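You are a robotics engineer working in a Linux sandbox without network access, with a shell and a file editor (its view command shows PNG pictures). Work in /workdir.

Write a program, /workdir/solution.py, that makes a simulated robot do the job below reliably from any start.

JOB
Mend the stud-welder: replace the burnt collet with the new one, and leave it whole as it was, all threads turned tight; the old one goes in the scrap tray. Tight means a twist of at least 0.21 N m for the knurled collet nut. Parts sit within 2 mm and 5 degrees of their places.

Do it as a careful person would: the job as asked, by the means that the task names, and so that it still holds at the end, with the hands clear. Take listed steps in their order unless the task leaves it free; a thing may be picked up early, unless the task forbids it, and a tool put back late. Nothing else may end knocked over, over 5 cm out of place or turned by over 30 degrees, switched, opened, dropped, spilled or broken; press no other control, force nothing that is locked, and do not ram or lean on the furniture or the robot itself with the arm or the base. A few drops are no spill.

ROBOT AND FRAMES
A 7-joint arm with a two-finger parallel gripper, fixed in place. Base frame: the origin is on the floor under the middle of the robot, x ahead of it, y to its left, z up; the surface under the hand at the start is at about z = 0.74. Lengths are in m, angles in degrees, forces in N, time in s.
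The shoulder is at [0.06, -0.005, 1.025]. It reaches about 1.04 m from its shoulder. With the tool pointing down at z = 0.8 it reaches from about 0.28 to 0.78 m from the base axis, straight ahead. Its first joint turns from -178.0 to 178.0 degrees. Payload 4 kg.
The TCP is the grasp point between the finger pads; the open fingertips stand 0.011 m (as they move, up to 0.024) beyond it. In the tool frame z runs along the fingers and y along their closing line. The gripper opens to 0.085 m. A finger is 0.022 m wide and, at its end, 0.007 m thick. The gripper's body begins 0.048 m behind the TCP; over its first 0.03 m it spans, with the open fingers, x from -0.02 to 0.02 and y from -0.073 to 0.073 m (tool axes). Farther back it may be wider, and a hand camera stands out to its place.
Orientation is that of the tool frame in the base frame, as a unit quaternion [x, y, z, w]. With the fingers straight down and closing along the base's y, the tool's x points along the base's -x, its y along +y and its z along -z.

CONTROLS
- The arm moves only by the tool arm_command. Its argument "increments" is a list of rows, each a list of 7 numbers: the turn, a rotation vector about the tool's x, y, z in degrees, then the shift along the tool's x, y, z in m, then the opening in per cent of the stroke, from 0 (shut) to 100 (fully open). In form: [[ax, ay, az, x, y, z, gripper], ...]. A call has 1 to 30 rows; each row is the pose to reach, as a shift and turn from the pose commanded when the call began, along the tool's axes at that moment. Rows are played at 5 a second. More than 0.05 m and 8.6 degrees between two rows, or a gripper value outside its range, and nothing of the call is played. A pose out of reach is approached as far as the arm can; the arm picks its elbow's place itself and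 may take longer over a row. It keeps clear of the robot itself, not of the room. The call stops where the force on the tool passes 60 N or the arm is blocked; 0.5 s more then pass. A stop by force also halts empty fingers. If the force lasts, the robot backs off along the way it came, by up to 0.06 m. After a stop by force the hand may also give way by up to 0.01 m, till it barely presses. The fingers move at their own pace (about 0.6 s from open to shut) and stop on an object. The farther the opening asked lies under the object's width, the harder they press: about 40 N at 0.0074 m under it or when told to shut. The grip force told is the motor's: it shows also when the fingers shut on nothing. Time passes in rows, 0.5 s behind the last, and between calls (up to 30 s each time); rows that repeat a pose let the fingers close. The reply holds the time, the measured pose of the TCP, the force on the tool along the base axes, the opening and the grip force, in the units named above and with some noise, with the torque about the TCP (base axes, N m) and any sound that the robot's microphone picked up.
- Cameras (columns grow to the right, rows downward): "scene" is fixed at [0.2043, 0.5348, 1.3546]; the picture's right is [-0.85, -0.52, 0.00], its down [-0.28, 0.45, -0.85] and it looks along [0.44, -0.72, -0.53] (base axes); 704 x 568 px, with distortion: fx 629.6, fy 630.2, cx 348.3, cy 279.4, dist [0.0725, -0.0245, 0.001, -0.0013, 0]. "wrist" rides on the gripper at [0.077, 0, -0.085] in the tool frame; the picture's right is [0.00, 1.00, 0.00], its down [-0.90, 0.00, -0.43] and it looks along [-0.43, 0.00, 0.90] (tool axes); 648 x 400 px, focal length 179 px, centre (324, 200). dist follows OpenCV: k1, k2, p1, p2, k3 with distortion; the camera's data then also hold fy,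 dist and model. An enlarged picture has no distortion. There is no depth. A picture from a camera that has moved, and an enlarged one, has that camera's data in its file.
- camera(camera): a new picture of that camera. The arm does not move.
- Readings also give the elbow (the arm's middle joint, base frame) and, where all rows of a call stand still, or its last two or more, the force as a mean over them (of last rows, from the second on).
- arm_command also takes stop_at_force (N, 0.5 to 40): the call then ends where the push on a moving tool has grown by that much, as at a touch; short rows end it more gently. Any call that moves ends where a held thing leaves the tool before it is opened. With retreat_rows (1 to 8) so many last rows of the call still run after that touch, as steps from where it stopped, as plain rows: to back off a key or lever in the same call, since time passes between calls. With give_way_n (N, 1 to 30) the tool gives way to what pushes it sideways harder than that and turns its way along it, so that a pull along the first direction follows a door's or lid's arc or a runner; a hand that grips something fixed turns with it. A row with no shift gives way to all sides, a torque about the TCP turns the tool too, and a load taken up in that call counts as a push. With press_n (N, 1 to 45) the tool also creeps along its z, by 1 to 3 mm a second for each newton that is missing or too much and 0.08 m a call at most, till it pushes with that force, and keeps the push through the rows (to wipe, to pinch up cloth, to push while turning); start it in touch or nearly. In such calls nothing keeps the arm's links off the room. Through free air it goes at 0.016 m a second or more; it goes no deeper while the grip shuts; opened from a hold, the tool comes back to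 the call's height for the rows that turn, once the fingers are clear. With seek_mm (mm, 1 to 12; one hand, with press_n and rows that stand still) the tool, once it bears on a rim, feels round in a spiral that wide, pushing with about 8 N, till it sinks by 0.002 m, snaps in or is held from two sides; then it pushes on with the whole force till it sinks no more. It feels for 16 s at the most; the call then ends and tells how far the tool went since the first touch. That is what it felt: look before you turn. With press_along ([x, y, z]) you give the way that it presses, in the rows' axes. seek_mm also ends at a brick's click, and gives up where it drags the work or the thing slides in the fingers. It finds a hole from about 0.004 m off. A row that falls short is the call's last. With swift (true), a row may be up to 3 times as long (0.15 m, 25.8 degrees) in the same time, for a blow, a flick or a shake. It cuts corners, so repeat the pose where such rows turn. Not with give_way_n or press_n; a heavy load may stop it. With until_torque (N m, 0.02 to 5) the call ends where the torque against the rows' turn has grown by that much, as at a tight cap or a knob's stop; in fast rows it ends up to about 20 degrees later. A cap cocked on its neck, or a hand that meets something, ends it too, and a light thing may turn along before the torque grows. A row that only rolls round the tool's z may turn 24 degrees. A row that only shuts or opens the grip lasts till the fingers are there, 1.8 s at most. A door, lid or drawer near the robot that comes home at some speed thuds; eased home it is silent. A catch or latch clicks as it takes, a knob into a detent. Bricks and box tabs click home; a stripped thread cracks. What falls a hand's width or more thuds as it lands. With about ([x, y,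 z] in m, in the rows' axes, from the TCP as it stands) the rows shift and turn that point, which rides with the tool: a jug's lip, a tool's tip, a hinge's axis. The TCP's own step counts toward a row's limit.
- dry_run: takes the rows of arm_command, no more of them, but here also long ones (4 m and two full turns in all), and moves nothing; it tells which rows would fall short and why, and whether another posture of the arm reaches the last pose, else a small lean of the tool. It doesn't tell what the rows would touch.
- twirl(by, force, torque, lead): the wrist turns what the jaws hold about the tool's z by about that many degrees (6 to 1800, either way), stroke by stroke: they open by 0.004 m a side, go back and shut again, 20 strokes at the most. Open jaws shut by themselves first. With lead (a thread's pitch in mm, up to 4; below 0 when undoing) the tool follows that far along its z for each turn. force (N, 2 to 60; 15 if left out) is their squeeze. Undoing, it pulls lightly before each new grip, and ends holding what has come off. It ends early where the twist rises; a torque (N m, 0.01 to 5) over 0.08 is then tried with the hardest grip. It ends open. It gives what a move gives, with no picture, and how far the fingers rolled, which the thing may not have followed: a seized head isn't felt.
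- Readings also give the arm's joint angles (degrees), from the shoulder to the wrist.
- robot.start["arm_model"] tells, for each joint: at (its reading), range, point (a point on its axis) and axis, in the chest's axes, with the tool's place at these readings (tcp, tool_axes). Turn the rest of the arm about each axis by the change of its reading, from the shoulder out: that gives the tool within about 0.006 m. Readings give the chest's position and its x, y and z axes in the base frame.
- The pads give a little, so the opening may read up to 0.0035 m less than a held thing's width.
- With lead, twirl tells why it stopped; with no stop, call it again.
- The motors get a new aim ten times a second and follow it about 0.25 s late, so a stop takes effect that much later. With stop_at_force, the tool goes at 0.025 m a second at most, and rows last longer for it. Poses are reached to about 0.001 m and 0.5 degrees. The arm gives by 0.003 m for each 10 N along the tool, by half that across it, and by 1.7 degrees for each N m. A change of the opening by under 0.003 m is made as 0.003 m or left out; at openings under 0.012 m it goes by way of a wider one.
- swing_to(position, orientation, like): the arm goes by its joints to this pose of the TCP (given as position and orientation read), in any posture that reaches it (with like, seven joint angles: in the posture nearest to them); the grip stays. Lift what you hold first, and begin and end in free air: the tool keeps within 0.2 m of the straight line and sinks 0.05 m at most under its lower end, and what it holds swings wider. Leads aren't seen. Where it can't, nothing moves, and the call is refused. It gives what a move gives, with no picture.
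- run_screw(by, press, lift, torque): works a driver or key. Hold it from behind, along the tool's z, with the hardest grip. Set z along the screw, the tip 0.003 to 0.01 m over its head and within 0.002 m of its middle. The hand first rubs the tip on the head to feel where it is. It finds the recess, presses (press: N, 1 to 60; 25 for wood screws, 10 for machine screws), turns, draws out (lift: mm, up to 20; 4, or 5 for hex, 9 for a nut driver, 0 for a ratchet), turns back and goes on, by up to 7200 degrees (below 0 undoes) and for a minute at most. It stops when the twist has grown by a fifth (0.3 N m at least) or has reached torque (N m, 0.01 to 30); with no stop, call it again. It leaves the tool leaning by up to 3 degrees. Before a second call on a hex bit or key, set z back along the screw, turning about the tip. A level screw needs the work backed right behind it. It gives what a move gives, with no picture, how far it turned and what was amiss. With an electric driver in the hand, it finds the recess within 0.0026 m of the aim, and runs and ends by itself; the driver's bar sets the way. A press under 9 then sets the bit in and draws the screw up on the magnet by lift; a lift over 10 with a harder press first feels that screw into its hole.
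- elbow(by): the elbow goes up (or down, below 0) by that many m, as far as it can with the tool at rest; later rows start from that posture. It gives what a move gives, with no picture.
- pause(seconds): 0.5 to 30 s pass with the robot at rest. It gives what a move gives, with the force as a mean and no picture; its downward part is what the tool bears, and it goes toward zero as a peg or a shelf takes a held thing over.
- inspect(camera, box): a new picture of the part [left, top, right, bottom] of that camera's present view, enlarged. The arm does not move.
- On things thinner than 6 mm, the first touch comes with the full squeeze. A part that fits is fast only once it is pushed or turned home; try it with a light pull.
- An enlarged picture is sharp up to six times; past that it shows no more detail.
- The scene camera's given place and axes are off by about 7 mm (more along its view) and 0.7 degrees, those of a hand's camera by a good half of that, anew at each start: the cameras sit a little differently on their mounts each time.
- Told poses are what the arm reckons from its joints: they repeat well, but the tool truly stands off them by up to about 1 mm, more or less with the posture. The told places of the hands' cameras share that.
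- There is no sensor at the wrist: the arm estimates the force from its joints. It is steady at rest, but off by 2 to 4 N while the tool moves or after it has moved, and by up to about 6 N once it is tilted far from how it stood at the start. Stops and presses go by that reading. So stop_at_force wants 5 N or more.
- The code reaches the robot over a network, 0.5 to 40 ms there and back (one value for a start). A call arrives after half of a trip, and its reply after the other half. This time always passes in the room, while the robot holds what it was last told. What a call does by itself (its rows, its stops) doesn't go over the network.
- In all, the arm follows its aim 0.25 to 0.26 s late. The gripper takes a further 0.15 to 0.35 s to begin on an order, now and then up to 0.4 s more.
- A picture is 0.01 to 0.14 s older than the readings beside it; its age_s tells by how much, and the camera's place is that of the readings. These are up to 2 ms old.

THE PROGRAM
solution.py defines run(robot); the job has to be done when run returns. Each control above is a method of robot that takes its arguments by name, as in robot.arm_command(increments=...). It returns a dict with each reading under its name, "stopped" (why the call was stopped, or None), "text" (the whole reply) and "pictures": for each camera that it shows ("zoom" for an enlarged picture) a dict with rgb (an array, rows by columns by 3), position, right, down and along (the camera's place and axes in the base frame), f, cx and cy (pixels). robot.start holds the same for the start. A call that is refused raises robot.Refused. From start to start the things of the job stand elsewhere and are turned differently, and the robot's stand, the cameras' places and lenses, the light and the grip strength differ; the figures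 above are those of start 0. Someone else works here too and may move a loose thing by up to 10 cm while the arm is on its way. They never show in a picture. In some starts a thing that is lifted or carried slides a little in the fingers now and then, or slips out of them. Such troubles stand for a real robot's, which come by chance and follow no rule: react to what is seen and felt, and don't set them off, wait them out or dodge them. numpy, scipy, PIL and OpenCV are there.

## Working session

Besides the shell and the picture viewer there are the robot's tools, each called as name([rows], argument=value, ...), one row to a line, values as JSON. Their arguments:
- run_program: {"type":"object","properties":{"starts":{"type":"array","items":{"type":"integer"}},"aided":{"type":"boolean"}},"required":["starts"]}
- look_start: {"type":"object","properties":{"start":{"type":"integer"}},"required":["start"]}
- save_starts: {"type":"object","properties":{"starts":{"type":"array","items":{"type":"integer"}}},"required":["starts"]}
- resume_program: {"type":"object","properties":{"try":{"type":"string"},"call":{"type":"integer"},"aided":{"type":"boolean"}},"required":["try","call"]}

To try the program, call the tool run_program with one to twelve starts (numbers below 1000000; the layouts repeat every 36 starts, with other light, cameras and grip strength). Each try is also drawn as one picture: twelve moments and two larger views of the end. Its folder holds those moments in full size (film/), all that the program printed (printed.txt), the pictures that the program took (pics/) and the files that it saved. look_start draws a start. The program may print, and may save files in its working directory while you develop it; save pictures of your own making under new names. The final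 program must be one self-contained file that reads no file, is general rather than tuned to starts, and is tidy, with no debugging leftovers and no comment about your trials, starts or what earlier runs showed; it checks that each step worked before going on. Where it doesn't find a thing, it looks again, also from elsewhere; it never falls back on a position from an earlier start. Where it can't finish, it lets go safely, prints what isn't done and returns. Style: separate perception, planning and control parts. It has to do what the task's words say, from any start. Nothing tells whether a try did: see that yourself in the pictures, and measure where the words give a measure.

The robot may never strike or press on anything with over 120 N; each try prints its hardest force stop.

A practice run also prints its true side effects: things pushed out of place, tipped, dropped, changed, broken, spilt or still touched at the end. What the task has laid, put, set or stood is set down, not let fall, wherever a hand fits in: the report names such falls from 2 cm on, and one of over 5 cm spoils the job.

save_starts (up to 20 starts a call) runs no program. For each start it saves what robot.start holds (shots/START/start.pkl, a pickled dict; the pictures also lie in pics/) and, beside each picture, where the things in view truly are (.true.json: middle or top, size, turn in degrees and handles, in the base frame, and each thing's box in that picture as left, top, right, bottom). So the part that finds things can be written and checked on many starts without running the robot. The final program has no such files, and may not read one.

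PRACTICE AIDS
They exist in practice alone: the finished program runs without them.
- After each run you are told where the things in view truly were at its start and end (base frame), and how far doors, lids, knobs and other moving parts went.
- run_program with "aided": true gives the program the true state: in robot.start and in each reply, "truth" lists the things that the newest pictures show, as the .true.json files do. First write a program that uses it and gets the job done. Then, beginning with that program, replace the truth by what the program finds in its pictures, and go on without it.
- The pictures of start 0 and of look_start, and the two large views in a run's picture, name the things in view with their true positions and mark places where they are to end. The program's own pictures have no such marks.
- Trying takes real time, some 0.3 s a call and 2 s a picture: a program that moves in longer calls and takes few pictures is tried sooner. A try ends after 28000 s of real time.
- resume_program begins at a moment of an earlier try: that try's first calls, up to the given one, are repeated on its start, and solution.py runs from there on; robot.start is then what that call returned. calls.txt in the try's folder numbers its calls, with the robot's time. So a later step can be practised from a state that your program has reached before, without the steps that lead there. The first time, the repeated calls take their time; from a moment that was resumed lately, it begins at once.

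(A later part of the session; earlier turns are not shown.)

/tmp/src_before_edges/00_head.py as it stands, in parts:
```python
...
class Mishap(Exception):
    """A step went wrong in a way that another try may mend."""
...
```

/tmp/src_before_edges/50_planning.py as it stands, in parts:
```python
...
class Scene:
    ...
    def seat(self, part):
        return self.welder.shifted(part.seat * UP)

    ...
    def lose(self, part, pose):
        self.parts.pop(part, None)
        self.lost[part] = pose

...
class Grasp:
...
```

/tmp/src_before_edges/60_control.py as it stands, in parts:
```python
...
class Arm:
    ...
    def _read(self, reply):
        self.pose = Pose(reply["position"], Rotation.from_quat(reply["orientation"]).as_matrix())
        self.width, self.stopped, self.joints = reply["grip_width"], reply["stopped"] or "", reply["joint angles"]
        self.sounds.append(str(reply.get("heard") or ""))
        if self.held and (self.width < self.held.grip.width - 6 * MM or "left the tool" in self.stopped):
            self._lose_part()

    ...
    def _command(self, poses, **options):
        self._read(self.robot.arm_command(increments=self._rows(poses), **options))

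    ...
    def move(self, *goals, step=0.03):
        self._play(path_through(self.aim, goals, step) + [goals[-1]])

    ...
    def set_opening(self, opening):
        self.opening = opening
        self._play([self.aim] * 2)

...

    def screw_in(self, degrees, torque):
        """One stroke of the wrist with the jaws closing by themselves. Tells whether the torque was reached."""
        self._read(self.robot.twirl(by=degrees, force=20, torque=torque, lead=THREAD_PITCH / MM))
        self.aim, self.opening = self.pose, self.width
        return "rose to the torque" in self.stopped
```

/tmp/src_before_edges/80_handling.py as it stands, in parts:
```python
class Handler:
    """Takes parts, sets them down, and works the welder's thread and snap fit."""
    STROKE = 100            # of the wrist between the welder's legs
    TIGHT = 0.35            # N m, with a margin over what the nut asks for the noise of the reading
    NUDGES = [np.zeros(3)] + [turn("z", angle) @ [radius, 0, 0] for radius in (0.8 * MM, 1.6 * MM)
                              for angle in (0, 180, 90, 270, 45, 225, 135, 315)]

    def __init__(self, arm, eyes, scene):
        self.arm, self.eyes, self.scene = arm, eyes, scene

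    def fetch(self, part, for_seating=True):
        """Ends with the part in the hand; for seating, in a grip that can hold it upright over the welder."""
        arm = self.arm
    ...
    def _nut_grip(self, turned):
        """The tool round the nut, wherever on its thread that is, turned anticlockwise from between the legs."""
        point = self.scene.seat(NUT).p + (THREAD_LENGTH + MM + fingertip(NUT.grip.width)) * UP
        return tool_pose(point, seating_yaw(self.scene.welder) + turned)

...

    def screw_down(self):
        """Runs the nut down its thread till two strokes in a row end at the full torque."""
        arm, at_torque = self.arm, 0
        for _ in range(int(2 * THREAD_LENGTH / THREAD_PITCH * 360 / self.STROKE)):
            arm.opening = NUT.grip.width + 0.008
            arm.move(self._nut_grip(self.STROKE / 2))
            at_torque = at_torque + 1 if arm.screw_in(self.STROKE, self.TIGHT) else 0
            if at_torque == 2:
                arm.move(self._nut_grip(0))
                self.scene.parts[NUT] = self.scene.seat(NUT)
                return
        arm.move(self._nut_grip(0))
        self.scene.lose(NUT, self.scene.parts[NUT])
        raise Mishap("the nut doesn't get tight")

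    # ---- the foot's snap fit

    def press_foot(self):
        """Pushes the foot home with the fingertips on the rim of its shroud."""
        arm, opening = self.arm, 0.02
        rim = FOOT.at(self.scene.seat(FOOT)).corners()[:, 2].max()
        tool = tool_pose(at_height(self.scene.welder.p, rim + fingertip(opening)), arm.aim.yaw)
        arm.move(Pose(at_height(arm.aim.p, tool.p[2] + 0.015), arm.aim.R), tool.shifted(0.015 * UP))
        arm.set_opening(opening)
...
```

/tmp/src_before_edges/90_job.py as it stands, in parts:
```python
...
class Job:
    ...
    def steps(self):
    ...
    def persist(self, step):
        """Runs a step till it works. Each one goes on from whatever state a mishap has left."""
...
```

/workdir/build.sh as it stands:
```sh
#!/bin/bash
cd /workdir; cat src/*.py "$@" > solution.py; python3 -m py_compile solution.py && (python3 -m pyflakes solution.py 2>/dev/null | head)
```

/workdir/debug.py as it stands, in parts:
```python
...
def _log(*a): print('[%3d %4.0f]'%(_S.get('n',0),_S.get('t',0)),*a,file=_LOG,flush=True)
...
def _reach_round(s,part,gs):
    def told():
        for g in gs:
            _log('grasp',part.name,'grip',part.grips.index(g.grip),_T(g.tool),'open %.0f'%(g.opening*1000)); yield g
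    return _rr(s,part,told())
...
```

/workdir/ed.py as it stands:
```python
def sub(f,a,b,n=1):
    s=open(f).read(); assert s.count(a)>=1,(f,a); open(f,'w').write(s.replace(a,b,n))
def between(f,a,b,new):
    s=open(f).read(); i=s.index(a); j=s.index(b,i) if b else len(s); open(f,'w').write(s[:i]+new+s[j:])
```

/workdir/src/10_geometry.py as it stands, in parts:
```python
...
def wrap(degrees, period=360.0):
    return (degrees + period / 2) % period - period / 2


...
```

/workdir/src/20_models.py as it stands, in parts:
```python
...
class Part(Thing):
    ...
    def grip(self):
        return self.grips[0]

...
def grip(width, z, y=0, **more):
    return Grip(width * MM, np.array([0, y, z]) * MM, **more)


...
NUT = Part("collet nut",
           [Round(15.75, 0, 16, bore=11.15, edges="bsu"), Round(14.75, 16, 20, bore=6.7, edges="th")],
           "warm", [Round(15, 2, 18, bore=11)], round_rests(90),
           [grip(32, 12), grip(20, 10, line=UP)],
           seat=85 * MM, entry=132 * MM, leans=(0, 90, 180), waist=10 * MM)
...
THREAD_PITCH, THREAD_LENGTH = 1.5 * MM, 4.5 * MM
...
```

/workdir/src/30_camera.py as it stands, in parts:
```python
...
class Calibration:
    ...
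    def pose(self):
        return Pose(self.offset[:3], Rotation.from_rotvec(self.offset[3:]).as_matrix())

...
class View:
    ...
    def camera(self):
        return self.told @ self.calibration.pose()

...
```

View /workdir/runs/033_start120/film.png

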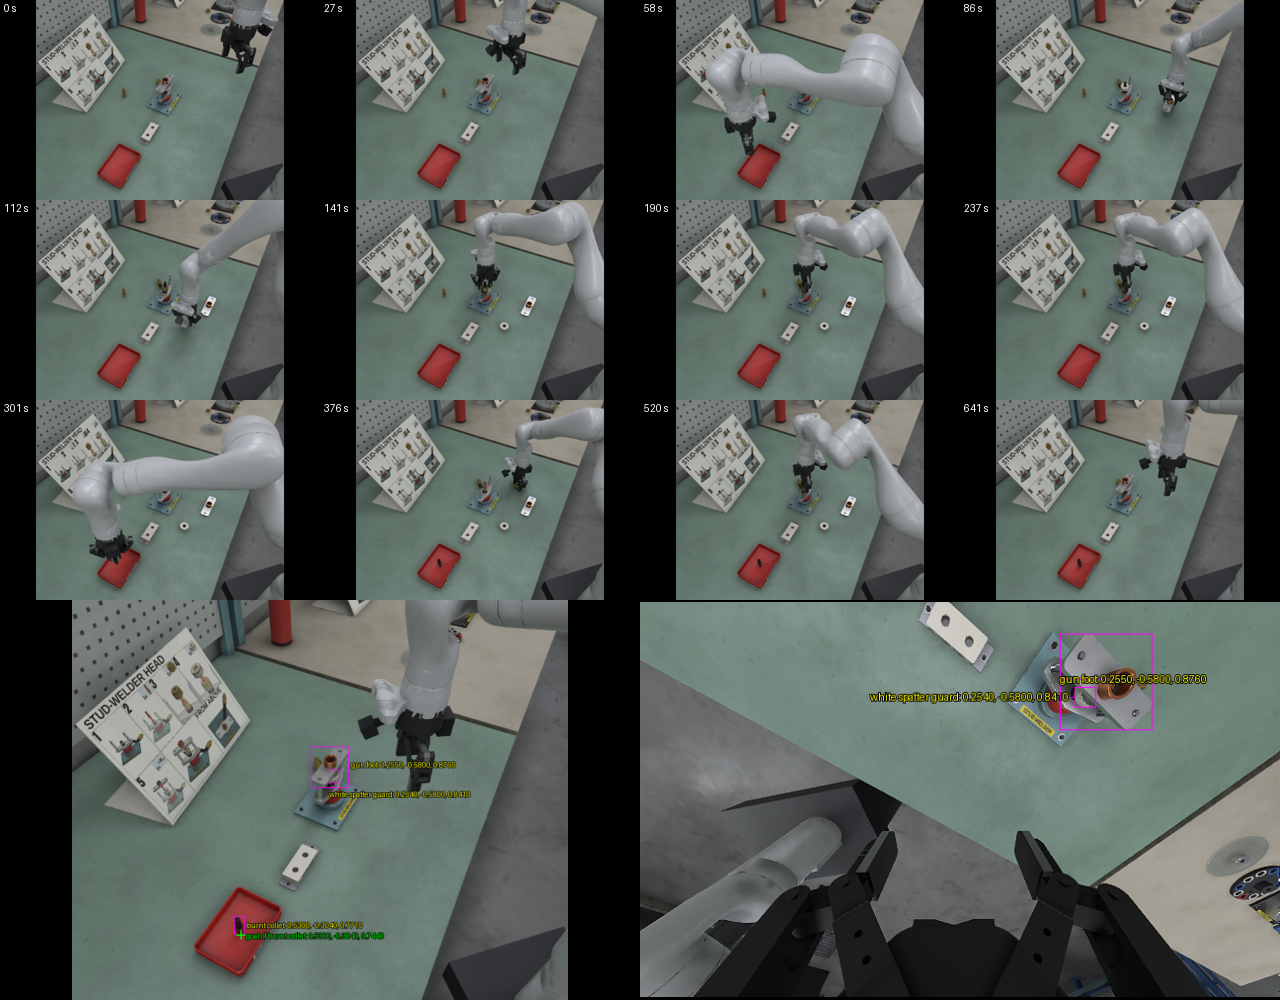

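```bash
cd /workdir && for s in 116 121 125; do echo == $s; grep "twirl" runs/033_start$s/log.txt | tail -5 | cut -c1-150; done; ls runs/033_start116; grep -n -i "twirl" runs/033_start116/calls.txt | tail -3 | cut -c1-400; ls *.py *.md 2>/dev/null | tr '\n' ' '
```

```text
== 116
[259  526]    twirl 100.0  z 853.5 [-1.   0.7  0.4]
[261  537]    twirl 100.0  z 853.1 [-0.7 -2.   1.2]
[263  548]    twirl 100.0  z 854.3 [ 0.8 -1.5  0.7]
[265  564]    twirl 2.0 t rose to the torque asked for z 853.7 [-0.7  0.9  0.1]
[267  577]    twirl 17.0 t rose to the torque asked for z 853.7 [-0.9 -1.9  0.6]
== 121
[232  462]    twirl 100.0  z 853.5 [-0.4  0.9  0.1]
[234  473]    twirl 100.0  z 853.1 [-2.8  2.7  0.4]
[236  484]    twirl 100.0  z 853.8 [-0.4  1.5  0.3]
[238  498]    twirl 2.0 t rose to the torque asked for z 853.5 [-0.5  4.1 -1.1]
[240  511]    twirl 0.0 t rose to the torque asked for z 853.5 [-0.5  1.4  0. ]
== 125
[237  488]    twirl 100.0  z 853.4 [-1.8  1.2 -0.4]
[239  499]    twirl 100.0  z 853.2 [-1.4  0.4 -0.3]
[241  512]    twirl 100.0  z 853.6 [ 1.  -1.5 -0.5]
[243  527]    twirl 1.0 t rose to the torque asked for z 853.9 [-2.1 -0.2  0.1]
[245  540]    twirl 1.0 t rose to the torque asked for z 854.2 [-3.8 -0.2  0.5]
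calls.txt
cases.pkl
film
film.png
log.txt
pics
printed.txt
solution.py
263:263 547.9 s twirl
265:265 563.5 s twirl
267:267 577.2 s twirl
ba.py cases.py debug.py dev.py dims1.py dims2.py e1.py e10.py e11.py e2.py e3.py e4.py e5.py e6.py e7.py e8.py e9.py ed.py ev_bor.py ev_hand.py ev_loc.py exp.py exp_drop.py exp_edge.py lib0.py mont.py prof.py rect.py solution.py supdist.py t.py 
```

```bash
cd /workdir && cat > exp_tight.py <<'EOF'
def EXPERIMENT(job):
    arm,hands,scene=job.arm,job.hands,job.scene
    rng=np.random.default_rng(int(job.robot.start['pictures']['wrist']['rgb'].sum()))
    for name,step in job.steps()[:1]+job.steps()[3:5]: job.persist(step)
    def yaw():
        job.robot.camera(camera='wrist'); return [t['yaw'] for t in _S['truth'] if t['name']=='knurled collet nut']
    hands._reach_round(NUT, [Grasp(NUT.grip, hands._nut_grip(0), NUT.grip.width + 0.01)])
    _log('@@ start yaw',yaw())
    def probe(sign,angles):
        arm.move(hands._nut_grip(0)); arm.set_opening(0.0); out=[]
        for a in angles:
            goal=hands._nut_grip(sign*a); arm._command([goal]*4); arm.aim=goal
            out.append('%g:%.2f/%.1f'%(a,_S['r']['ft_torque'][2],wrap(arm.pose.yaw-hands._nut_grip(0).yaw)))
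        _log('@@ probe',sign,' '.join(out),yaw())
    probe(1,[0,.3,.6,1,1.5,2,3,4,6,9,12,16,20,25,30,40])
    for i in range(7):
        arm.set_opening(NUT.grip.width+0.008); arm.move(hands._nut_grip(-50)); arm.set_opening(0.0)
        arm.move(hands._nut_grip(-50+[60,100,95,85,100,92,100][i])); arm.set_opening(NUT.grip.width+0.008)
        y=yaw(); hands.screw_down(); _log('@@ from',y,'tight at',yaw())
    probe(1,[0,.3,.6,1,1.5,2,3,4,6,9,12,16,20,25,30,40])
    arm.set_opening(NUT.grip.width+0.008)
    probe(-1,[0,5,10,15,20,25,28,31,34,37,40,42,44,46,48,50])
    arm.set_opening(NUT.grip.width+0.008)
EOF
./build.sh debug.py exp_tight.py
```

```text
(no output)
```

run_program(starts=[116,121,125,120], aided=true)

```text
start 116: the program ran to its end; ended at 517 s after 212 calls; force stops 0; side effects: none; picture: runs/034_start116/film.png
truly, at the start (base frame, m): new collet middle [0.648, 0.055, 0.767], turned 69.0 degrees; white spatter guard middle [0.59, -0.13, 0.841], turned -90.0 degrees; gun foot middle [0.59, -0.13, 0.876], turned -90.0 degrees; scrap top [0.59, 0.26, 0.744], turned -90.0 degrees
truly, at the end (base frame, m): white spatter guard middle [0.44, -0.24, 0.748], turned -90.0 degrees; knurled collet nut middle [0.59, -0.13, 0.835], turned -103.0 degrees; gun foot middle [0.54, -0.36, 0.754], turned -90.0 degrees; burnt collet middle [0.59, -0.13, 0.845], turned -91.0 degrees; scrap top [0.59, 0.26, 0.744], turned -90.0 degrees; scrap tray middle [0.59, 0.26, 0.752], turned -90.0 degrees

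start 121: the program ran to its end; ended at 472 s after 208 calls; force stops 0; side effects: none; picture: runs/034_start121/film.png
truly, at the start (base frame, m): new collet middle [0.651, 0.035, 0.767], turned -92.0 degrees; white spatter guard middle [0.59, -0.18, 0.841], turned -90.0 degrees; knurled collet nut middle [0.59, -0.18, 0.835], turned -90.0 degrees; gun foot middle [0.59, -0.18, 0.876], turned -90.0 degrees; scrap top [0.59, 0.21, 0.744], turned -90.0 degrees
truly, at the end (base frame, m): new collet middle [0.651, 0.035, 0.767], turned -92.0 degrees; white spatter guard middle [0.54, -0.36, 0.748], turned -90.0 degrees; knurled collet nut middle [0.59, -0.18, 0.835], turned -102.0 degrees; gun foot middle [0.4, -0.321, 0.754], turned -90.0 degrees; burnt collet middle [0.59, -0.18, 0.845], turned -90.0 degrees; scrap top [0.59, 0.21, 0.744], turned -90.0 degrees; scrap tray middle [0.59, 0.21, 0.752], turned -90.0 degrees; leaflet middle [1.011, -0.156, 0.873], turned -98.0 degrees

start 125: the program ran to its end; ended at 657 s after 259 calls; force stops 0; side effects: none; picture: runs/034_start125/film.png
truly, at the start (base frame, m): new collet middle [0.747, 0.019, 0.767], turned -77.0 degrees; white spatter guard middle [0.64, -0.08, 0.841], turned -90.0 degrees; gun foot middle [0.64, -0.08, 0.876], turned -90.0 degrees; scrap top [0.64, 0.31, 0.744], turned -90.0 degrees; scrap tray middle [0.64, 0.31, 0.752], turned -90.0 degrees
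truly, at the end (base frame, m): new collet middle [0.747, 0.019, 0.767], turned -77.0 degrees; white spatter guard middle [0.48, -0.18, 0.748], turned -90.0 degrees; knurled collet nut middle [0.64, -0.08, 0.835], turned -101.0 degrees; gun foot middle [0.58, -0.301, 0.754], turned -90.0 degrees; burnt collet middle [0.64, -0.08, 0.845], turned -92.0 degrees; scrap top [0.64, 0.31, 0.744], turned -90.0 degrees; leaflet middle [1.004, -0.004, 0.873], turned -80.0 degrees; scrap tray middle [0.64, 0.31, 0.752], turned -90.0 degrees
Trying again, as the close-ups of the welder don't agree

start 120: the program ran to its end; ended at 496 s after 214 calls; force stops 0; side effects: none; picture: runs/034_start120/film.png
truly, at the start (base frame, m): new collet middle [0.44, -0.67, 0.767], turned -60.0 degrees; white spatter guard middle [0.255, -0.58, 0.841], turned -135.0 degrees; gun foot middle [0.255, -0.58, 0.876], turned -135.0 degrees; scrap top [0.53, -0.304, 0.744], turned -135.0 degrees
truly, at the end (base frame, m): new collet middle [0.44, -0.67, 0.767], turned -60.0 degrees; white spatter guard middle [0.22, -0.4, 0.748], turned -135.0 degrees; knurled collet nut middle [0.255, -0.58, 0.835], turned -146.0 degrees; gun foot middle [0.06, -0.481, 0.754], turned -135.0 degrees; burnt collet middle [0.255, -0.58, 0.845], turned -135.0 degrees; scrap top [0.53, -0.304, 0.744], turned -135.0 degrees; scrap tray middle [0.53, -0.304, 0.752], turned -135.0 degrees; leaflet middle [0.582, -0.84, 0.873], turned -127.0 degrees
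```

```bash
cd /workdir && for d in runs/034*; do echo == $d; grep "@@\|twirl\|heard\|##" $d/log.txt | sed 's/^\[[^]]*\]//; s/t rose to the torque asked for/T/; s/ z 85.*//' | tr '\n' ' ' | sed 's/ @@ probe/\n@@ probe/g; s/   */ /g; s/twirl //g'; echo; done
```

```text
== runs/034_start116
 heard pop @@ start yaw [-90.0] 
@@ probe 1 0:0.03/-0.0 0.3:0.03/0.5 0.6:0.07/0.5 1:0.04/1.0 1.5:0.02/1.3 2:0.00/1.8 3:-0.02/2.9 4:-0.03/3.8 6:-0.02/6.2 9:-0.06/9.2 12:0.01/11.9 16:0.09/15.9 20:0.02/20.0 25:0.00/24.9 30:0.03/30.1 40:0.03/40.0 [-50.0] 100.0 11.0 T 16.0 T @@ from [10.0] tight at [-105.0] 67.0 T 22.0 T @@ from [-26.0] tight at [-105.0] 67.0 T 21.0 T @@ from [-31.0] tight at [-105.0] 68.0 T 21.0 T @@ from [-41.0] tight at [-106.0] 67.0 T 16.0 T @@ from [-26.0] tight at [-104.0] 67.0 T 100.0 22.0 T 22.0 T @@ from [-33.0] tight at [-107.0] 67.0 T 22.0 T @@ from [-27.0] tight at [-105.0] 
@@ probe 1 0:-0.07/-0.3 0.3:-0.14/-0.0 0.6:-0.03/0.2 1:-0.14/0.5 1.5:-0.06/1.0 2:-0.12/1.6 3:-0.17/2.4 4:-0.25/3.6 6:-0.08/5.4 9:-0.09/8.6 12:0.06/11.6 16:-0.07/15.8 20:0.03/19.8 25:0.12/25.0 30:0.01/29.7 40:0.11/39.8 [-67.0] 
@@ probe -1 0:0.13/-0.0 5:0.01/-5.1 10:0.07/-10.0 15:0.04/-15.1 20:0.17/-19.9 25:0.27/-25.1 28:0.24/-27.9 31:0.37/-30.7 34:0.32/-33.9 37:0.47/-36.6 40:0.27/-39.8 42:0.39/-41.8 44:0.21/-43.8 46:0.06/-45.9 48:0.16/-47.7 50:0.17/-49.9 [-103.0] 
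== runs/034_start120
 heard pop @@ start yaw [-135.0] 
@@ probe 1 0:0.28/0.1 0.3:0.20/0.1 0.6:0.28/0.6 1:0.22/1.0 1.5:0.19/1.5 2:0.22/2.0 3:0.27/3.0 4:0.25/4.0 6:0.19/5.9 9:0.25/9.1 12:0.15/11.8 16:0.18/15.9 20:0.15/20.0 25:0.12/24.9 30:0.09/29.7 40:0.12/40.0 [-95.0] 100.0 11.0 T 17.0 T @@ from [-35.0] tight at [-148.0] 100.0 1.0 T 2.0 T @@ from [-48.0] tight at [-147.0] 100.0 2.0 T 2.0 T @@ from [-52.0] tight at [-147.0] 87.0 T 18.0 T @@ from [-62.0] tight at [-149.0] 67.0 T 16.0 T @@ from [-71.0] tight at [-150.0] 67.0 T 21.0 T @@ from [-79.0] tight at [-150.0] 67.0 T 16.0 T @@ from [-71.0] tight at [-149.0] 
@@ probe 1 0:0.20/-0.1 0.3:0.20/-0.1 0.6:0.00/0.3 1:0.04/0.7 1.5:0.01/1.1 2:-0.11/1.5 3:-0.10/2.5 4:-0.17/3.4 6:-0.13/5.4 9:0.08/8.8 12:0.07/11.7 16:0.04/15.7 20:0.07/19.6 25:0.13/24.8 30:0.13/29.7 40:0.11/39.9 [-111.0] 
@@ probe -1 0:-0.07/-0.2 5:-0.02/-5.2 10:0.01/-10.0 15:0.00/-15.1 20:0.05/-19.9 25:0.06/-24.8 28:0.12/-27.9 31:0.21/-30.9 34:0.24/-33.8 37:0.22/-36.5 40:0.28/-39.7 42:0.21/-41.8 44:0.26/-43.9 46:0.24/-45.8 48:0.23/-47.8 50:0.09/-49.9 [-146.0] 
== runs/034_start121
 heard pop @@ start yaw [-90.0] 
@@ probe 1 0:0.05/0.2 0.3:0.11/0.2 0.6:0.05/0.7 1:-0.02/1.2 1.5:0.00/1.7 2:-0.10/2.2 3:0.03/3.1 4:0.13/4.0 6:0.09/6.2 9:0.14/9.1 12:0.11/12.1 16:0.03/16.2 20:0.29/20.0 25:-0.03/25.0 30:0.12/30.3 40:0.04/40.4 [-50.0] 100.0 12.0 T 21.0 T @@ from [10.0] tight at [-105.0] 67.0 T 21.0 T @@ from [-26.0] tight at [-105.0] 67.0 T 20.0 T @@ from [-31.0] tight at [-105.0] 100.0 1.0 T 1.0 T @@ from [-41.0] tight at [-105.0] 67.0 T 18.0 T @@ from [-25.0] tight at [-105.0] 67.0 T 17.0 T @@ from [-34.0] tight at [-105.0] 67.0 T 22.0 T @@ from [-26.0] tight at [-105.0] 
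@@ probe 1 0:0.21/0.3 0.3:0.19/0.3 0.6:-0.15/0.6 1:0.03/0.9 1.5:0.01/1.4 2:-0.10/2.0 3:-0.19/2.8 4:-0.31/3.9 6:-0.07/5.9 9:0.20/9.0 12:-0.29/12.1 16:0.11/16.2 20:-0.03/20.3 25:0.01/25.1 30:-0.07/30.4 40:-0.02/40.4 [-66.0] 
@@ probe -1 0:-0.04/0.4 5:-0.04/-4.7 10:0.00/-9.6 15:-0.02/-14.8 20:0.07/-19.6 25:0.06/-24.6 28:0.18/-27.4 31:0.31/-30.4 34:0.32/-33.2 37:0.17/-36.4 40:0.25/-39.4 42:0.20/-41.4 44:0.34/-43.4 46:0.20/-45.4 48:0.14/-47.5 50:0.09/-49.6 [-102.0] 
== runs/034_start125
 ## Trying again, as the close-ups of the welder don't agree heard pop @@ start yaw [-90.0] 
@@ probe 1 0:0.16/0.2 0.3:0.15/0.2 0.6:0.12/0.6 1:0.13/1.1 1.5:0.11/1.6 2:0.08/2.0 3:0.07/3.0 4:0.03/3.9 6:0.07/5.9 9:0.08/9.0 12:-0.02/11.9 16:0.07/15.9 20:-0.04/20.0 25:0.02/25.1 30:0.06/30.1 40:0.02/40.0 [-50.0] 100.0 11.0 T 16.0 T @@ from [10.0] tight at [-103.0] 68.0 T 17.0 T @@ from [-26.0] tight at [-104.0] 68.0 T 100.0 21.0 T 100.0 100.0 22.0 T 1.0 T @@ from [-31.0] tight at [-107.0] 21.0 T 100.0 100.0 21.0 T 21.0 T @@ from [-103.0] tight at [-106.0] 67.0 T 100.0 21.0 T 21.0 T @@ from [-26.0] tight at [-105.0] 67.0 T 21.0 T @@ from [-34.0] tight at [-104.0] 67.0 T 17.0 T @@ from [-26.0] tight at [-104.0] 
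@@ probe 1 0:0.06/-0.1 0.3:0.03/-0.1 0.6:-0.03/0.4 1:0.00/0.7 1.5:-0.06/1.1 2:-0.07/1.6 3:-0.13/2.5 4:-0.25/3.4 6:-0.31/5.4 9:-0.11/8.9 12:-0.21/11.5 16:-0.03/15.8 20:-0.12/19.7 25:-0.06/24.7 30:-0.14/29.7 40:-0.21/39.9 [-67.0] 
@@ probe -1 0:-0.05/-0.1 5:-0.11/-5.1 10:-0.06/-10.1 15:-0.06/-15.2 20:0.00/-20.1 25:0.09/-25.1 28:0.03/-28.2 31:0.09/-30.9 34:0.20/-33.6 37:0.16/-36.5 40:0.10/-39.9 42:0.07/-42.0 44:0.11/-43.8 46:0.10/-46.0 48:0.05/-48.0 50:-0.14/-50.2 [-101.0] 
```

```bash
cd /workdir && head -8 runs/034_start125/log.txt | cut -c1-220; grep -h "_measure_welder" runs/033*/log.txt | cut -c1-200 | sed 's/.*mount//'; cat > exp_tight.py <<'EOF'
def EXPERIMENT(job):
    arm,hands,scene=job.arm,job.hands,job.scene
    for name,step in job.steps()[:1]+job.steps()[3:5]: job.persist(step)
    def yaw():
        job.robot.camera(camera='wrist'); return [t['yaw'] for t in _S['truth'] if t['name']=='knurled collet nut']
    hands._reach_round(NUT, [Grasp(NUT.grip, hands._nut_grip(0), NUT.grip.width + 0.01)])
    _log('@@ start yaw',yaw())
    for force,torque in ((45,.35),(45,.35),(45,.3),(60,.3),(60,.35),(45,.6),(30,.25)):
        arm.set_opening(NUT.grip.width+0.008); arm.move(hands._nut_grip(-50)); arm.set_opening(0.0)
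        _log('@@ grip',_S['r']['grasp_force'])
        arm.move(hands._nut_grip(50)); arm.set_opening(NUT.grip.width+0.008)
        arm.move(hands._nut_grip(-50)); arm.set_opening(0.0);arm.move(hands._nut_grip(30)); arm.set_opening(NUT.grip.width+0.008)
        out=[yaw()]
        for k in range(4):
            arm.opening = NUT.grip.width + 0.008
            arm.move(hands._nut_grip(50))
            r=job.robot.twirl(by=100,force=force,torque=torque,lead=1.5); arm._read(r); arm.aim,arm.opening=arm.pose,arm.width
            out+=[r['fingers rolled'],(r['stopped'] or '')[-45:].replace('the twist rose to the torque asked for','T'),yaw()]
        _log('@@',force,torque,*out)
EOF
./build.sh debug.py exp_tight.py
```

```text
[  3   13] spot_welder [637.4 -81.2 740. ] lean 0.0 yaw 0.0 (4.4s)
[ 31   49] ## Trying again, as the close-ups of the welder don't agree
[ 35   54] spot_welder [640.7 -80.3 740. ] lean 0.0 yaw 0.0 (4.2s)
[ 63   90] _measure_welder [640.2 -79.5 740. ] lean 0.0 yaw -0.1 mount [-1.5  1.8  0.4  0.2 -0.3 -0.2] max 0.87 of 12 (2.0s)
[ 63   90] grasp gun foot grip 0 [640.2 -79.5 885.9] angles [-90.1   0.    0. ] posture [609.3   0.   66.1 -82.8] open 58
[ 67   98] locate_again gun foot moved [-0.  -0.1  0. ] err [ 0.2  0.4 -0.1] tilt 0 [0.84] 
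[ 69  102]    heard pop
[ 72  106] locate_in_hand gun foot slid [-0.1  0.1 -0. ] turned [-0.  0. -0.] err [0.5 0.6 0.5] tilt 0 max 0.76 of 36 
 [ 1.3 -0.6 -4.1 -0.2  0.1  0.1] [0.82, 0.83, 0.82, 0.82, 0.81, 0.8] (2.7s)
 [ 1.8 -1.4 -6.8 -0.1  0.5  0. ] [0.91, 0.91, 0.89, 0.88, 0.88, 0.87] (2.6s)
 [-2.   0.6  0.1 -0.2 -0.3  0.3] [0.87, 0.86, 0.86, 0.85, 0.85, 0.85] (2.7s)
 [-0.4 -1.5 -1.9 -0.3 -0.1 -0. ] [0.82, 0.82, 0.81, 0.82, 0.8, 0.8] (2.9s)
 [ 0.1  3.   1.8  0.2 -0.2 -0.3] [0.87, 0.83, 0.82, 0.8, 0.8, 0.81] (2.8s)
 [ 1.3 -0.  -4.8  0.1 -0.2  0.1] [0.82, 0.82, 0.82, 0.82, 0.81, 0.8] (2.7s)
 [-1.7  1.7  0.5  0.1 -0.2 -0.4] [0.86, 0.85, 0.84, 0.83, 0.82, 0.81] (2.9s)
 [-4.  -0.2  2.2 -0.2  0.  -0.2] [0.91, 0.89, 0.88, 0.87, 0.86, 0.86] (2.7s)
 [-3.2  1.7  2.5  0.4 -0.2 -0.3] [0.84, 0.84, 0.84, 0.84, 0.83, 0.83] (2.8s)
 [ 1.3  2.7 -0.6  0.2  0.3  0. ] [0.86, 0.86, 0.85, 0.84, 0.84, 0.83] (2.8s)
```

run_program(starts=[116,125,120,127], aided=true)

```text
start 116: the program ran to its end; ended at 636 s after 217 calls; force stops 0; side effects: none; picture: runs/035_start116/film.png
truly, at the start (base frame, m): new collet middle [0.648, 0.055, 0.767], turned 69.0 degrees; white spatter guard middle [0.59, -0.13, 0.841], turned -90.0 degrees; gun foot middle [0.59, -0.13, 0.876], turned -90.0 degrees; scrap top [0.59, 0.26, 0.744], turned -90.0 degrees
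truly, at the end (base frame, m): new collet middle [0.648, 0.055, 0.767], turned 69.0 degrees; white spatter guard middle [0.44, -0.239, 0.748], turned -90.0 degrees; knurled collet nut middle [0.59, -0.13, 0.835], turned -102.0 degrees; gun foot middle [0.54, -0.36, 0.754], turned -90.0 degrees; burnt collet middle [0.59, -0.13, 0.845], turned -91.0 degrees; scrap top [0.59, 0.26, 0.744], turned -90.0 degrees; scrap tray middle [0.59, 0.26, 0.752], turned -90.0 degrees

start 125: the program ran to its end; ended at 609 s after 216 calls; force stops 0; side effects: none; picture: runs/035_start125/film.png
truly, at the start (base frame, m): new collet middle [0.747, 0.019, 0.767], turned -77.0 degrees; white spatter guard middle [0.64, -0.08, 0.841], turned -90.0 degrees; gun foot middle [0.64, -0.08, 0.876], turned -90.0 degrees; scrap top [0.64, 0.31, 0.744], turned -90.0 degrees; scrap tray middle [0.64, 0.31, 0.752], turned -90.0 degrees
truly, at the end (base frame, m): new collet middle [0.747, 0.019, 0.767], turned -77.0 degrees; white spatter guard middle [0.48, -0.18, 0.748], turned -90.0 degrees; knurled collet nut middle [0.64, -0.08, 0.835], turned -102.0 degrees; gun foot middle [0.58, -0.301, 0.754], turned -90.0 degrees; burnt collet middle [0.64, -0.08, 0.845], turned -91.0 degrees; scrap top [0.64, 0.31, 0.744], turned -90.0 degrees; leaflet middle [1.004, -0.004, 0.873], turned -80.0 degrees; scrap tray middle [0.64, 0.31, 0.752], turned -90.0 degrees

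start 120: the program ran to its end; ended at 624 s after 219 calls; force stops 0; side effects: none; picture: runs/035_start120/film.png
truly, at the start (base frame, m): new collet middle [0.44, -0.67, 0.767], turned -60.0 degrees; white spatter guard middle [0.255, -0.58, 0.841], turned -135.0 degrees; gun foot middle [0.255, -0.58, 0.876], turned -135.0 degrees; scrap top [0.53, -0.304, 0.744], turned -135.0 degrees
truly, at the end (base frame, m): new collet middle [0.44, -0.67, 0.767], turned -60.0 degrees; white spatter guard middle [0.22, -0.399, 0.748], turned -135.0 degrees; knurled collet nut middle [0.255, -0.58, 0.835], turned -144.0 degrees; gun foot middle [0.06, -0.481, 0.754], turned -135.0 degrees; burnt collet middle [0.255, -0.58, 0.845], turned -136.0 degrees; scrap top [0.53, -0.304, 0.744], turned -135.0 degrees; scrap tray middle [0.53, -0.304, 0.752], turned -135.0 degrees; leaflet middle [0.582, -0.84, 0.873], turned -127.0 degrees

start 127: the program ran to its end; ended at 624 s after 217 calls; force stops 0; side effects: none; picture: runs/035_start127/film.png
truly, at the start (base frame, m): new collet middle [0.607, -0.143, 0.767], turned 102.0 degrees; white spatter guard middle [0.59, -0.28, 0.841], turned -90.0 degrees; gun foot middle [0.59, -0.28, 0.876], turned -90.0 degrees; scrap top [0.59, 0.11, 0.744], turned -90.0 degrees
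truly, at the end (base frame, m): new collet middle [0.607, -0.143, 0.767], turned 102.0 degrees; white spatter guard middle [0.48, -0.44, 0.748], turned -90.0 degrees; knurled collet nut middle [0.59, -0.28, 0.835], turned -102.0 degrees; gun foot middle [0.38, -0.34, 0.754], turned -90.0 degrees; burnt collet middle [0.59, -0.28, 0.845], turned -90.0 degrees; scrap top [0.59, 0.11, 0.744], turned -90.0 degrees; scrap tray middle [0.59, 0.11, 0.752], turned -90.0 degrees; leaflet middle [1.033, -0.254, 0.873], turned -99.0 degrees
```

```bash
cd /workdir && for d in runs/035*; do echo == $d $(grep "@@ grip" $d/log.txt | head -1); grep "@@\|heard\|##" $d/log.txt | grep -v "@@ grip" | sed 's/^\[[^]]*\]//' | cut -c1-260; done
```

```text
== runs/035_start116 [ 66 115] @@ grip 42.5
    heard pop
 @@ start yaw [-90.0]
 @@ 45 0.35 [87.0] 100.0  [-13.0] 100.0  [-100.0] 20.0 ist at the wrist rose to the torque asked for [-105.0] 21.0 ist at the wrist rose to the torque asked for [-106.0]
 @@ 45 0.35 [54.0] 100.0  [-46.0] 42.0 ist at the wrist rose to the torque asked for [-100.0] 21.0 ist at the wrist rose to the torque asked for [-105.0] 21.0 ist at the wrist rose to the torque asked for [-106.0]
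 @@ 45 0.3 [54.0] 100.0  [-46.0] 42.0 ist at the wrist rose to the torque asked for [-101.0] 11.0 ist at the wrist rose to the torque asked for [-105.0] 21.0 ist at the wrist rose to the torque asked for [-105.0]
 @@ 60 0.3 [54.0] 100.0  [-46.0] 42.0 ist at the wrist rose to the torque asked for [-101.0] 2.0 ist at the wrist rose to the torque asked for [-97.0] 2.0 ist at the wrist rose to the torque asked for [-98.0]
 @@ 60 0.35 [83.0] 100.0  [-17.0] 67.0 ist at the wrist rose to the torque asked for [-102.0] 21.0 ist at the wrist rose to the torque asked for [-105.0] 15.0 ist at the wrist rose to the torque asked for [-105.0]
 @@ 45 0.6 [54.0] 100.0  [-46.0] 100.0  [-106.0] 100.0  [-107.0] 100.0  [-108.0]
 @@ 30 0.25 [54.0] 100.0  [-46.0] 42.0 ist at the wrist rose to the torque asked for [-101.0] 1.0 ist at the wrist rose to the torque asked for [-102.0] 1.0 ist at the wrist rose to the torque asked for [-102.0]
== runs/035_start120 [ 68 109] @@ grip 39.7
    heard pop
 @@ start yaw [-135.0]
 @@ 45 0.35 [41.0] 100.0  [-58.0] 100.0  [-144.0] 2.0 ist at the wrist rose to the torque asked for [-146.0] 11.0 ist at the wrist rose to the torque asked for [-149.0]
 @@ 45 0.35 [9.0] 100.0  [-92.0] 41.0 ist at the wrist rose to the torque asked for [-148.0] 17.0 ist at the wrist rose to the torque asked for [-149.0] 15.0 ist at the wrist rose to the torque asked for [-150.0]
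 @@ 45 0.3 [9.0] 100.0  [-90.0] 42.0 ist at the wrist rose to the torque asked for [-145.0] 1.0 ist at the wrist rose to the torque asked for [-147.0] 17.0 ist at the wrist rose to the torque asked for [-148.0]
 @@ 60 0.3 [32.0] 100.0  [-68.0] 67.0 ist at the wrist rose to the torque asked for [-149.0] 0.0 ist at the wrist rose to the torque asked for [-149.0] 15.0 ist at the wrist rose to the torque asked for [-150.0]
 @@ 60 0.35 [9.0] 100.0  [-91.0] 41.0 ist at the wrist rose to the torque asked for [-147.0] 17.0 ist at the wrist rose to the torque asked for [-149.0] 21.0 ist at the wrist rose to the torque asked for [-149.0]
 @@ 45 0.6 [9.0] 100.0  [-91.0] 100.0  [-150.0] 100.0  [-151.0] 100.0  [-152.0]
 @@ 30 0.25 [8.0] 100.0  [-92.0] 42.0 ist at the wrist rose to the torque asked for [-143.0] 2.0 ist at the wrist rose to the torque asked for [-143.0] 1.0 ist at the wrist rose to the torque asked for [-144.0]
== runs/035_start125 [ 65 108] @@ grip 32.7
    heard pop
 @@ start yaw [-90.0]
 @@ 45 0.35 [87.0] 100.0  [-13.0] 100.0  [-99.0] 2.0 ist at the wrist rose to the torque asked for [-101.0] 100.0  [-104.0]
 @@ 45 0.35 [54.0] 100.0  [-46.0] 42.0 ist at the wrist rose to the torque asked for [-102.0] 17.0 ist at the wrist rose to the torque asked for [-103.0] 17.0 ist at the wrist rose to the torque asked for [-103.0]
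 @@ 45 0.3 [54.0] 100.0  [-46.0] 42.0 ist at the wrist rose to the torque asked for [-101.0] 21.0 ist at the wrist rose to the torque asked for [-104.0] 15.0 ist at the wrist rose to the torque asked for [-104.0]
 @@ 60 0.3 [54.0] 100.0  [-46.0] 42.0 ist at the wrist rose to the torque asked for [-100.0] 2.0 ist at the wrist rose to the torque asked for [-97.0] 1.0 ist at the wrist rose to the torque asked for [-98.0]
 @@ 60 0.35 [82.0] 100.0  [-18.0] 67.0 ist at the wrist rose to the torque asked for [-101.0] 1.0 ist at the wrist rose to the torque asked for [-101.0] 17.0 ist at the wrist rose to the torque asked for [-103.0]
 @@ 45 0.6 [55.0] 100.0  [-45.0] 100.0  [-104.0] 100.0  [-105.0] 100.0  [-106.0]
 @@ 30 0.25 [54.0] 100.0  [-46.0] 42.0 ist at the wrist rose to the torque asked for [-100.0] 2.0 ist at the wrist rose to the torque asked for [-101.0] 2.0 ist at the wrist rose to the torque asked for [-102.0]
== runs/035_start127 [ 66 105] @@ grip 42.6
    heard pop
 @@ start yaw [-90.0]
 @@ 45 0.35 [88.0] 100.0  [-12.0] 100.0  [-99.0] 1.0 ist at the wrist rose to the torque asked for [-102.0] 17.0 ist at the wrist rose to the torque asked for [-104.0]
 @@ 45 0.35 [55.0] 100.0  [-45.0] 41.0 ist at the wrist rose to the torque asked for [-102.0] 17.0 ist at the wrist rose to the torque asked for [-104.0] 17.0 ist at the wrist rose to the torque asked for [-105.0]
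 @@ 45 0.3 [54.0] 100.0  [-45.0] 41.0 ist at the wrist rose to the torque asked for [-101.0] 8.0 ist at the wrist rose to the torque asked for [-101.0] 1.0 ist at the wrist rose to the torque asked for [-102.0]
 @@ 60 0.3 [77.0] 100.0  [-23.0] 67.0 ist at the wrist rose to the torque asked for [-105.0] 21.0 ist at the wrist rose to the torque asked for [-106.0] 1.0 ist at the wrist rose to the torque asked for [-105.0]
 @@ 60 0.35 [54.0] 100.0  [-46.0] 41.0 ist at the wrist rose to the torque asked for [-102.0] 17.0 ist at the wrist rose to the torque asked for [-104.0] 1.0 ist at the wrist rose to the torque asked for [-104.0]
 @@ 45 0.6 [77.0] 100.0  [-23.0] 100.0  [-106.0] 100.0  [-107.0] 100.0  [-108.0]
 @@ 30 0.25 [53.0] 100.0  [-47.0] 41.0 ist at the wrist rose to the torque asked for [-102.0] 17.0 ist at the wrist rose to the torque asked for [-103.0] 1.0 ist at the wrist rose to the torque asked for [-102.0]
```

```bash
cd /workdir && python3 - <<'EOF'
from ed import *
f='src/80_handling.py'
sub(f,"""    TIGHT = 0.35            # N m, with a margin over what the nut asks for the noise of the reading
""","""    TIGHT, FIRM = 0.25, 0.45    # N m: a reading that shows the nut tight, and one that leaves room for its noise
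""")
sub(f,"    STROKE = 100            # of","    STROKE = 100                # of")
between(f,"    def screw_down","    # ---- the foot",'''    def _tighten(self, degrees, squeeze, torque):
        self.arm.opening = NUT.grip.width + 0.008
        self.arm.move(self._nut_grip(degrees / 2))
        return self.arm.screw_in(degrees, squeeze, torque)

    def screw_down(self):
        """Runs the nut down its thread till two strokes in a row find it tight, and gives it a last firm twist."""
        tight_strokes = 0
        for _ in range(int(2 * THREAD_LENGTH / THREAD_PITCH * 360 / self.STROKE)):
            tight_strokes = tight_strokes + 1 if self._tighten(self.STROKE, 30, self.TIGHT) else 0
            if tight_strokes == 2:
                self._tighten(0.8 * self.STROKE, 45, self.FIRM)
                self.scene.parts[NUT] = self.scene.seat(NUT)
                break
        self.arm.move(self._nut_grip(0))
        if tight_strokes < 2:
            self.scene.lose(NUT, self.scene.parts[NUT])
            raise Mishap("the nut doesn't get tight")

''')
f='src/60_control.py'
sub(f,"def screw_in(self, degrees, torque):","def screw_in(self, degrees, squeeze, torque):")
sub(f,"force=20, torque","force=squeeze, torque")
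EOF
cat > exp_tight.py <<'EOF'
def EXPERIMENT(job):
    arm,hands,scene=job.arm,job.hands,job.scene
    for name,step in job.steps()[:1]+job.steps()[3:5]: job.persist(step)
    def yaw():
        job.robot.camera(camera='wrist'); return [t['yaw'] for t in _S['truth'] if t['name']=='knurled collet nut']
    hands._reach_round(NUT, [Grasp(NUT.grip, hands._nut_grip(0), NUT.grip.width + 0.01)])
    _log('@@ start yaw',yaw())
    for i in range(8):
        arm.set_opening(NUT.grip.width+0.008); arm.move(hands._nut_grip(-50)); arm.set_opening(0.0)
        if i==0: _log('@@ grip',_S['r']['grasp_force'])
        arm.move(hands._nut_grip(50)); arm.set_opening(NUT.grip.width+0.008)
        arm.move(hands._nut_grip(-50)); arm.set_opening(0.0);arm.move(hands._nut_grip(-45+12*i)); arm.set_opening(NUT.grip.width+0.008)
        hands.screw_down(); _log('@@',yaw())
EOF
./build.sh debug.py exp_tight.py; ls runs/034_start125/pics | head -20; cat rect.py | head -20
```

```text
000_scene.json
000_scene.png
000_wrist.json
000_wrist.png
004_wrist.json
004_wrist.png
007_wrist.json
007_wrist.png
009_wrist.json
009_wrist.png
012_wrist.json
012_wrist.png
014_wrist.json
014_wrist.png
019_zoom.json
019_zoom.png
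022_zoom.json
022_zoom.png
026_zoom.json
026_zoom.png
import json, cv2, numpy as np, sys
def load(f):
    j=json.load(open(f.replace('.png','.json'))); j={k:(np.array(v) if isinstance(v,list) else v) for k,v in j.items()}
    j['rgb']=cv2.imread(f)[:,:,::-1].copy(); return j
def rect(j,c,z,half,s=0.0003,grid=0.01):
    n=int(2*half/s); g=(np.arange(n)+.5)*s-half
    X,Y=np.meshgrid(c[0]-g,c[1]-g,indexing='ij'); P=np.stack([X,Y,np.full_like(X,z)],-1)-j['position']
    q=P@np.stack([j['right'],j['down'],j['along']],1)
    im=cv2.remap(j['rgb'][:,:,::-1].copy(),(j['cx']+j['f']*q[...,0]/q[...,2]).astype('f4'),(j['cy']+j['f']*q[...,1]/q[...,2]).astype('f4'),cv2.INTER_CUBIC)
    for k in np.arange(-int(half/grid),int(half/grid)+1):
        u=int((k*grid+half)/s)
        im[min(u,n-1),::4]=(255,0,255) if k else (0,0,255); im[::4,min(u,n-1)]=(255,0,255) if k else (0,0,255)
    return im
```

run_program(starts=[116,125,120,127,110,111], aided=true)

```text
start 116: the program ran to its end; ended at 699 s after 213 calls; force stops 0; side effects: none; picture: runs/036_start116/film.png
truly, at the start (base frame, m): new collet middle [0.648, 0.055, 0.767], turned 69.0 degrees; white spatter guard middle [0.59, -0.13, 0.841], turned -90.0 degrees; gun foot middle [0.59, -0.13, 0.876], turned -90.0 degrees; scrap top [0.59, 0.26, 0.744], turned -90.0 degrees
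truly, at the end (base frame, m): new collet middle [0.648, 0.055, 0.767], turned 69.0 degrees; white spatter guard middle [0.44, -0.24, 0.748], turned -90.0 degrees; knurled collet nut middle [0.59, -0.13, 0.835], turned -105.0 degrees; gun foot middle [0.54, -0.36, 0.754], turned -90.0 degrees; burnt collet middle [0.59, -0.13, 0.845], turned -90.0 degrees; scrap top [0.59, 0.26, 0.744], turned -90.0 degrees; scrap tray middle [0.59, 0.26, 0.752], turned -90.0 degrees

start 125: the program ran to its end; ended at 675 s after 210 calls; force stops 0; side effects: none; picture: runs/036_start125/film.png
truly, at the start (base frame, m): new collet middle [0.747, 0.019, 0.767], turned -77.0 degrees; white spatter guard middle [0.64, -0.08, 0.841], turned -90.0 degrees; gun foot middle [0.64, -0.08, 0.876], turned -90.0 degrees; scrap top [0.64, 0.31, 0.744], turned -90.0 degrees; scrap tray middle [0.64, 0.31, 0.752], turned -90.0 degrees
truly, at the end (base frame, m): new collet middle [0.747, 0.019, 0.767], turned -77.0 degrees; white spatter guard middle [0.479, -0.18, 0.748], turned -90.0 degrees; knurled collet nut middle [0.64, -0.08, 0.835], turned -104.0 degrees; gun foot middle [0.58, -0.3, 0.754], turned -90.0 degrees; burnt collet middle [0.64, -0.08, 0.845], turned -90.0 degrees; scrap top [0.64, 0.31, 0.744], turned -90.0 degrees; leaflet middle [1.004, -0.004, 0.873], turned -80.0 degrees; scrap tray middle [0.64, 0.31, 0.752], turned -90.0 degrees

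start 120: the program ran to its end; ended at 685 s after 215 calls; force stops 0; side effects: none; picture: runs/036_start120/film.png
truly, at the start (base frame, m): new collet middle [0.44, -0.67, 0.767], turned -60.0 degrees; white spatter guard middle [0.255, -0.58, 0.841], turned -135.0 degrees; gun foot middle [0.255, -0.58, 0.876], turned -135.0 degrees; scrap top [0.53, -0.304, 0.744], turned -135.0 degrees
truly, at the end (base frame, m): new collet middle [0.44, -0.67, 0.767], turned -60.0 degrees; white spatter guard middle [0.22, -0.4, 0.748], turned -135.0 degrees; knurled collet nut middle [0.255, -0.58, 0.835], turned -150.0 degrees; gun foot middle [0.06, -0.48, 0.754], turned -135.0 degrees; burnt collet middle [0.255, -0.58, 0.845], turned -135.0 degrees; scrap top [0.53, -0.304, 0.744], turned -135.0 degrees; scrap tray middle [0.53, -0.304, 0.752], turned -135.0 degrees; leaflet middle [0.582, -0.84, 0.873], turned -127.0 degrees

start 127: the program ran to its end; ended at 688 s after 215 calls; force stops 0; side effects: none; picture: runs/036_start127/film.png
truly, at the start (base frame, m): new collet middle [0.607, -0.143, 0.767], turned 102.0 degrees; white spatter guard middle [0.59, -0.28, 0.841], turned -90.0 degrees; gun foot middle [0.59, -0.28, 0.876], turned -90.0 degrees; scrap top [0.59, 0.11, 0.744], turned -90.0 degrees
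truly, at the end (base frame, m): new collet middle [0.607, -0.143, 0.767], turned 102.0 degrees; white spatter guard middle [0.48, -0.44, 0.748], turned -90.0 degrees; knurled collet nut middle [0.59, -0.28, 0.835], turned -106.0 degrees; gun foot middle [0.38, -0.34, 0.754], turned -90.0 degrees; burnt collet middle [0.59, -0.28, 0.845], turned -90.0 degrees; scrap top [0.59, 0.11, 0.744], turned -90.0 degrees; scrap tray middle [0.59, 0.11, 0.752], turned -90.0 degrees; leaflet middle [1.033, -0.254, 0.873], turned -99.0 degrees

start 110: the program ran to its end; ended at 702 s after 212 calls; force stops 0; side effects: none; picture: runs/036_start110/film.png
truly, at the start (base frame, m): new collet middle [0.59, -0.224, 0.767], turned 152.0 degrees; white spatter guard middle [0.69, -0.23, 0.841], turned -90.0 degrees; knurled collet nut middle [0.69, -0.23, 0.835], turned -90.0 degrees; gun foot middle [0.69, -0.23, 0.876], turned -90.0 degrees; scrap top [0.69, 0.16, 0.744], turned -90.0 degrees
truly, at the end (base frame, m): new collet middle [0.59, -0.224, 0.767], turned 152.0 degrees; white spatter guard middle [0.54, -0.12, 0.748], turned -90.0 degrees; knurled collet nut middle [0.69, -0.23, 0.835], turned -106.0 degrees; gun foot middle [0.479, -0.32, 0.754], turned -90.0 degrees; burnt collet middle [0.69, -0.23, 0.845], turned -91.0 degrees; scrap top [0.69, 0.16, 0.744], turned -90.0 degrees; leaflet middle [1.068, -0.132, 0.873], turned -77.0 degrees; scrap tray middle [0.69, 0.16, 0.752], turned -90.0 degrees

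start 111: the program ran to its end; ended at 701 s after 212 calls; force stops 0; side effects: none; picture: runs/036_start111/film.png
truly, at the start (base frame, m): new collet middle [0.761, 0.062, 0.767], turned 76.0 degrees; white spatter guard middle [0.69, -0.13, 0.841], turned -90.0 degrees; knurled collet nut middle [0.69, -0.13, 0.835], turned -90.0 degrees; gun foot middle [0.69, -0.13, 0.876], turned -90.0 degrees; scrap top [0.69, 0.26, 0.744], turned -90.0 degrees
truly, at the end (base frame, m): new collet middle [0.761, 0.062, 0.767], turned 76.0 degrees; white spatter guard middle [0.542, -0.02, 0.748], turned -90.0 degrees; knurled collet nut middle [0.69, -0.13, 0.835], turned -104.0 degrees; gun foot middle [0.482, -0.201, 0.754], turned -90.0 degrees; burnt collet middle [0.69, -0.13, 0.845], turned -91.0 degrees; scrap top [0.69, 0.26, 0.744], turned -90.0 degrees; leaflet middle [1.052, -0.076, 0.873], turned -92.0 degrees; scrap tray middle [0.69, 0.26, 0.752], turned -90.0 degrees
```

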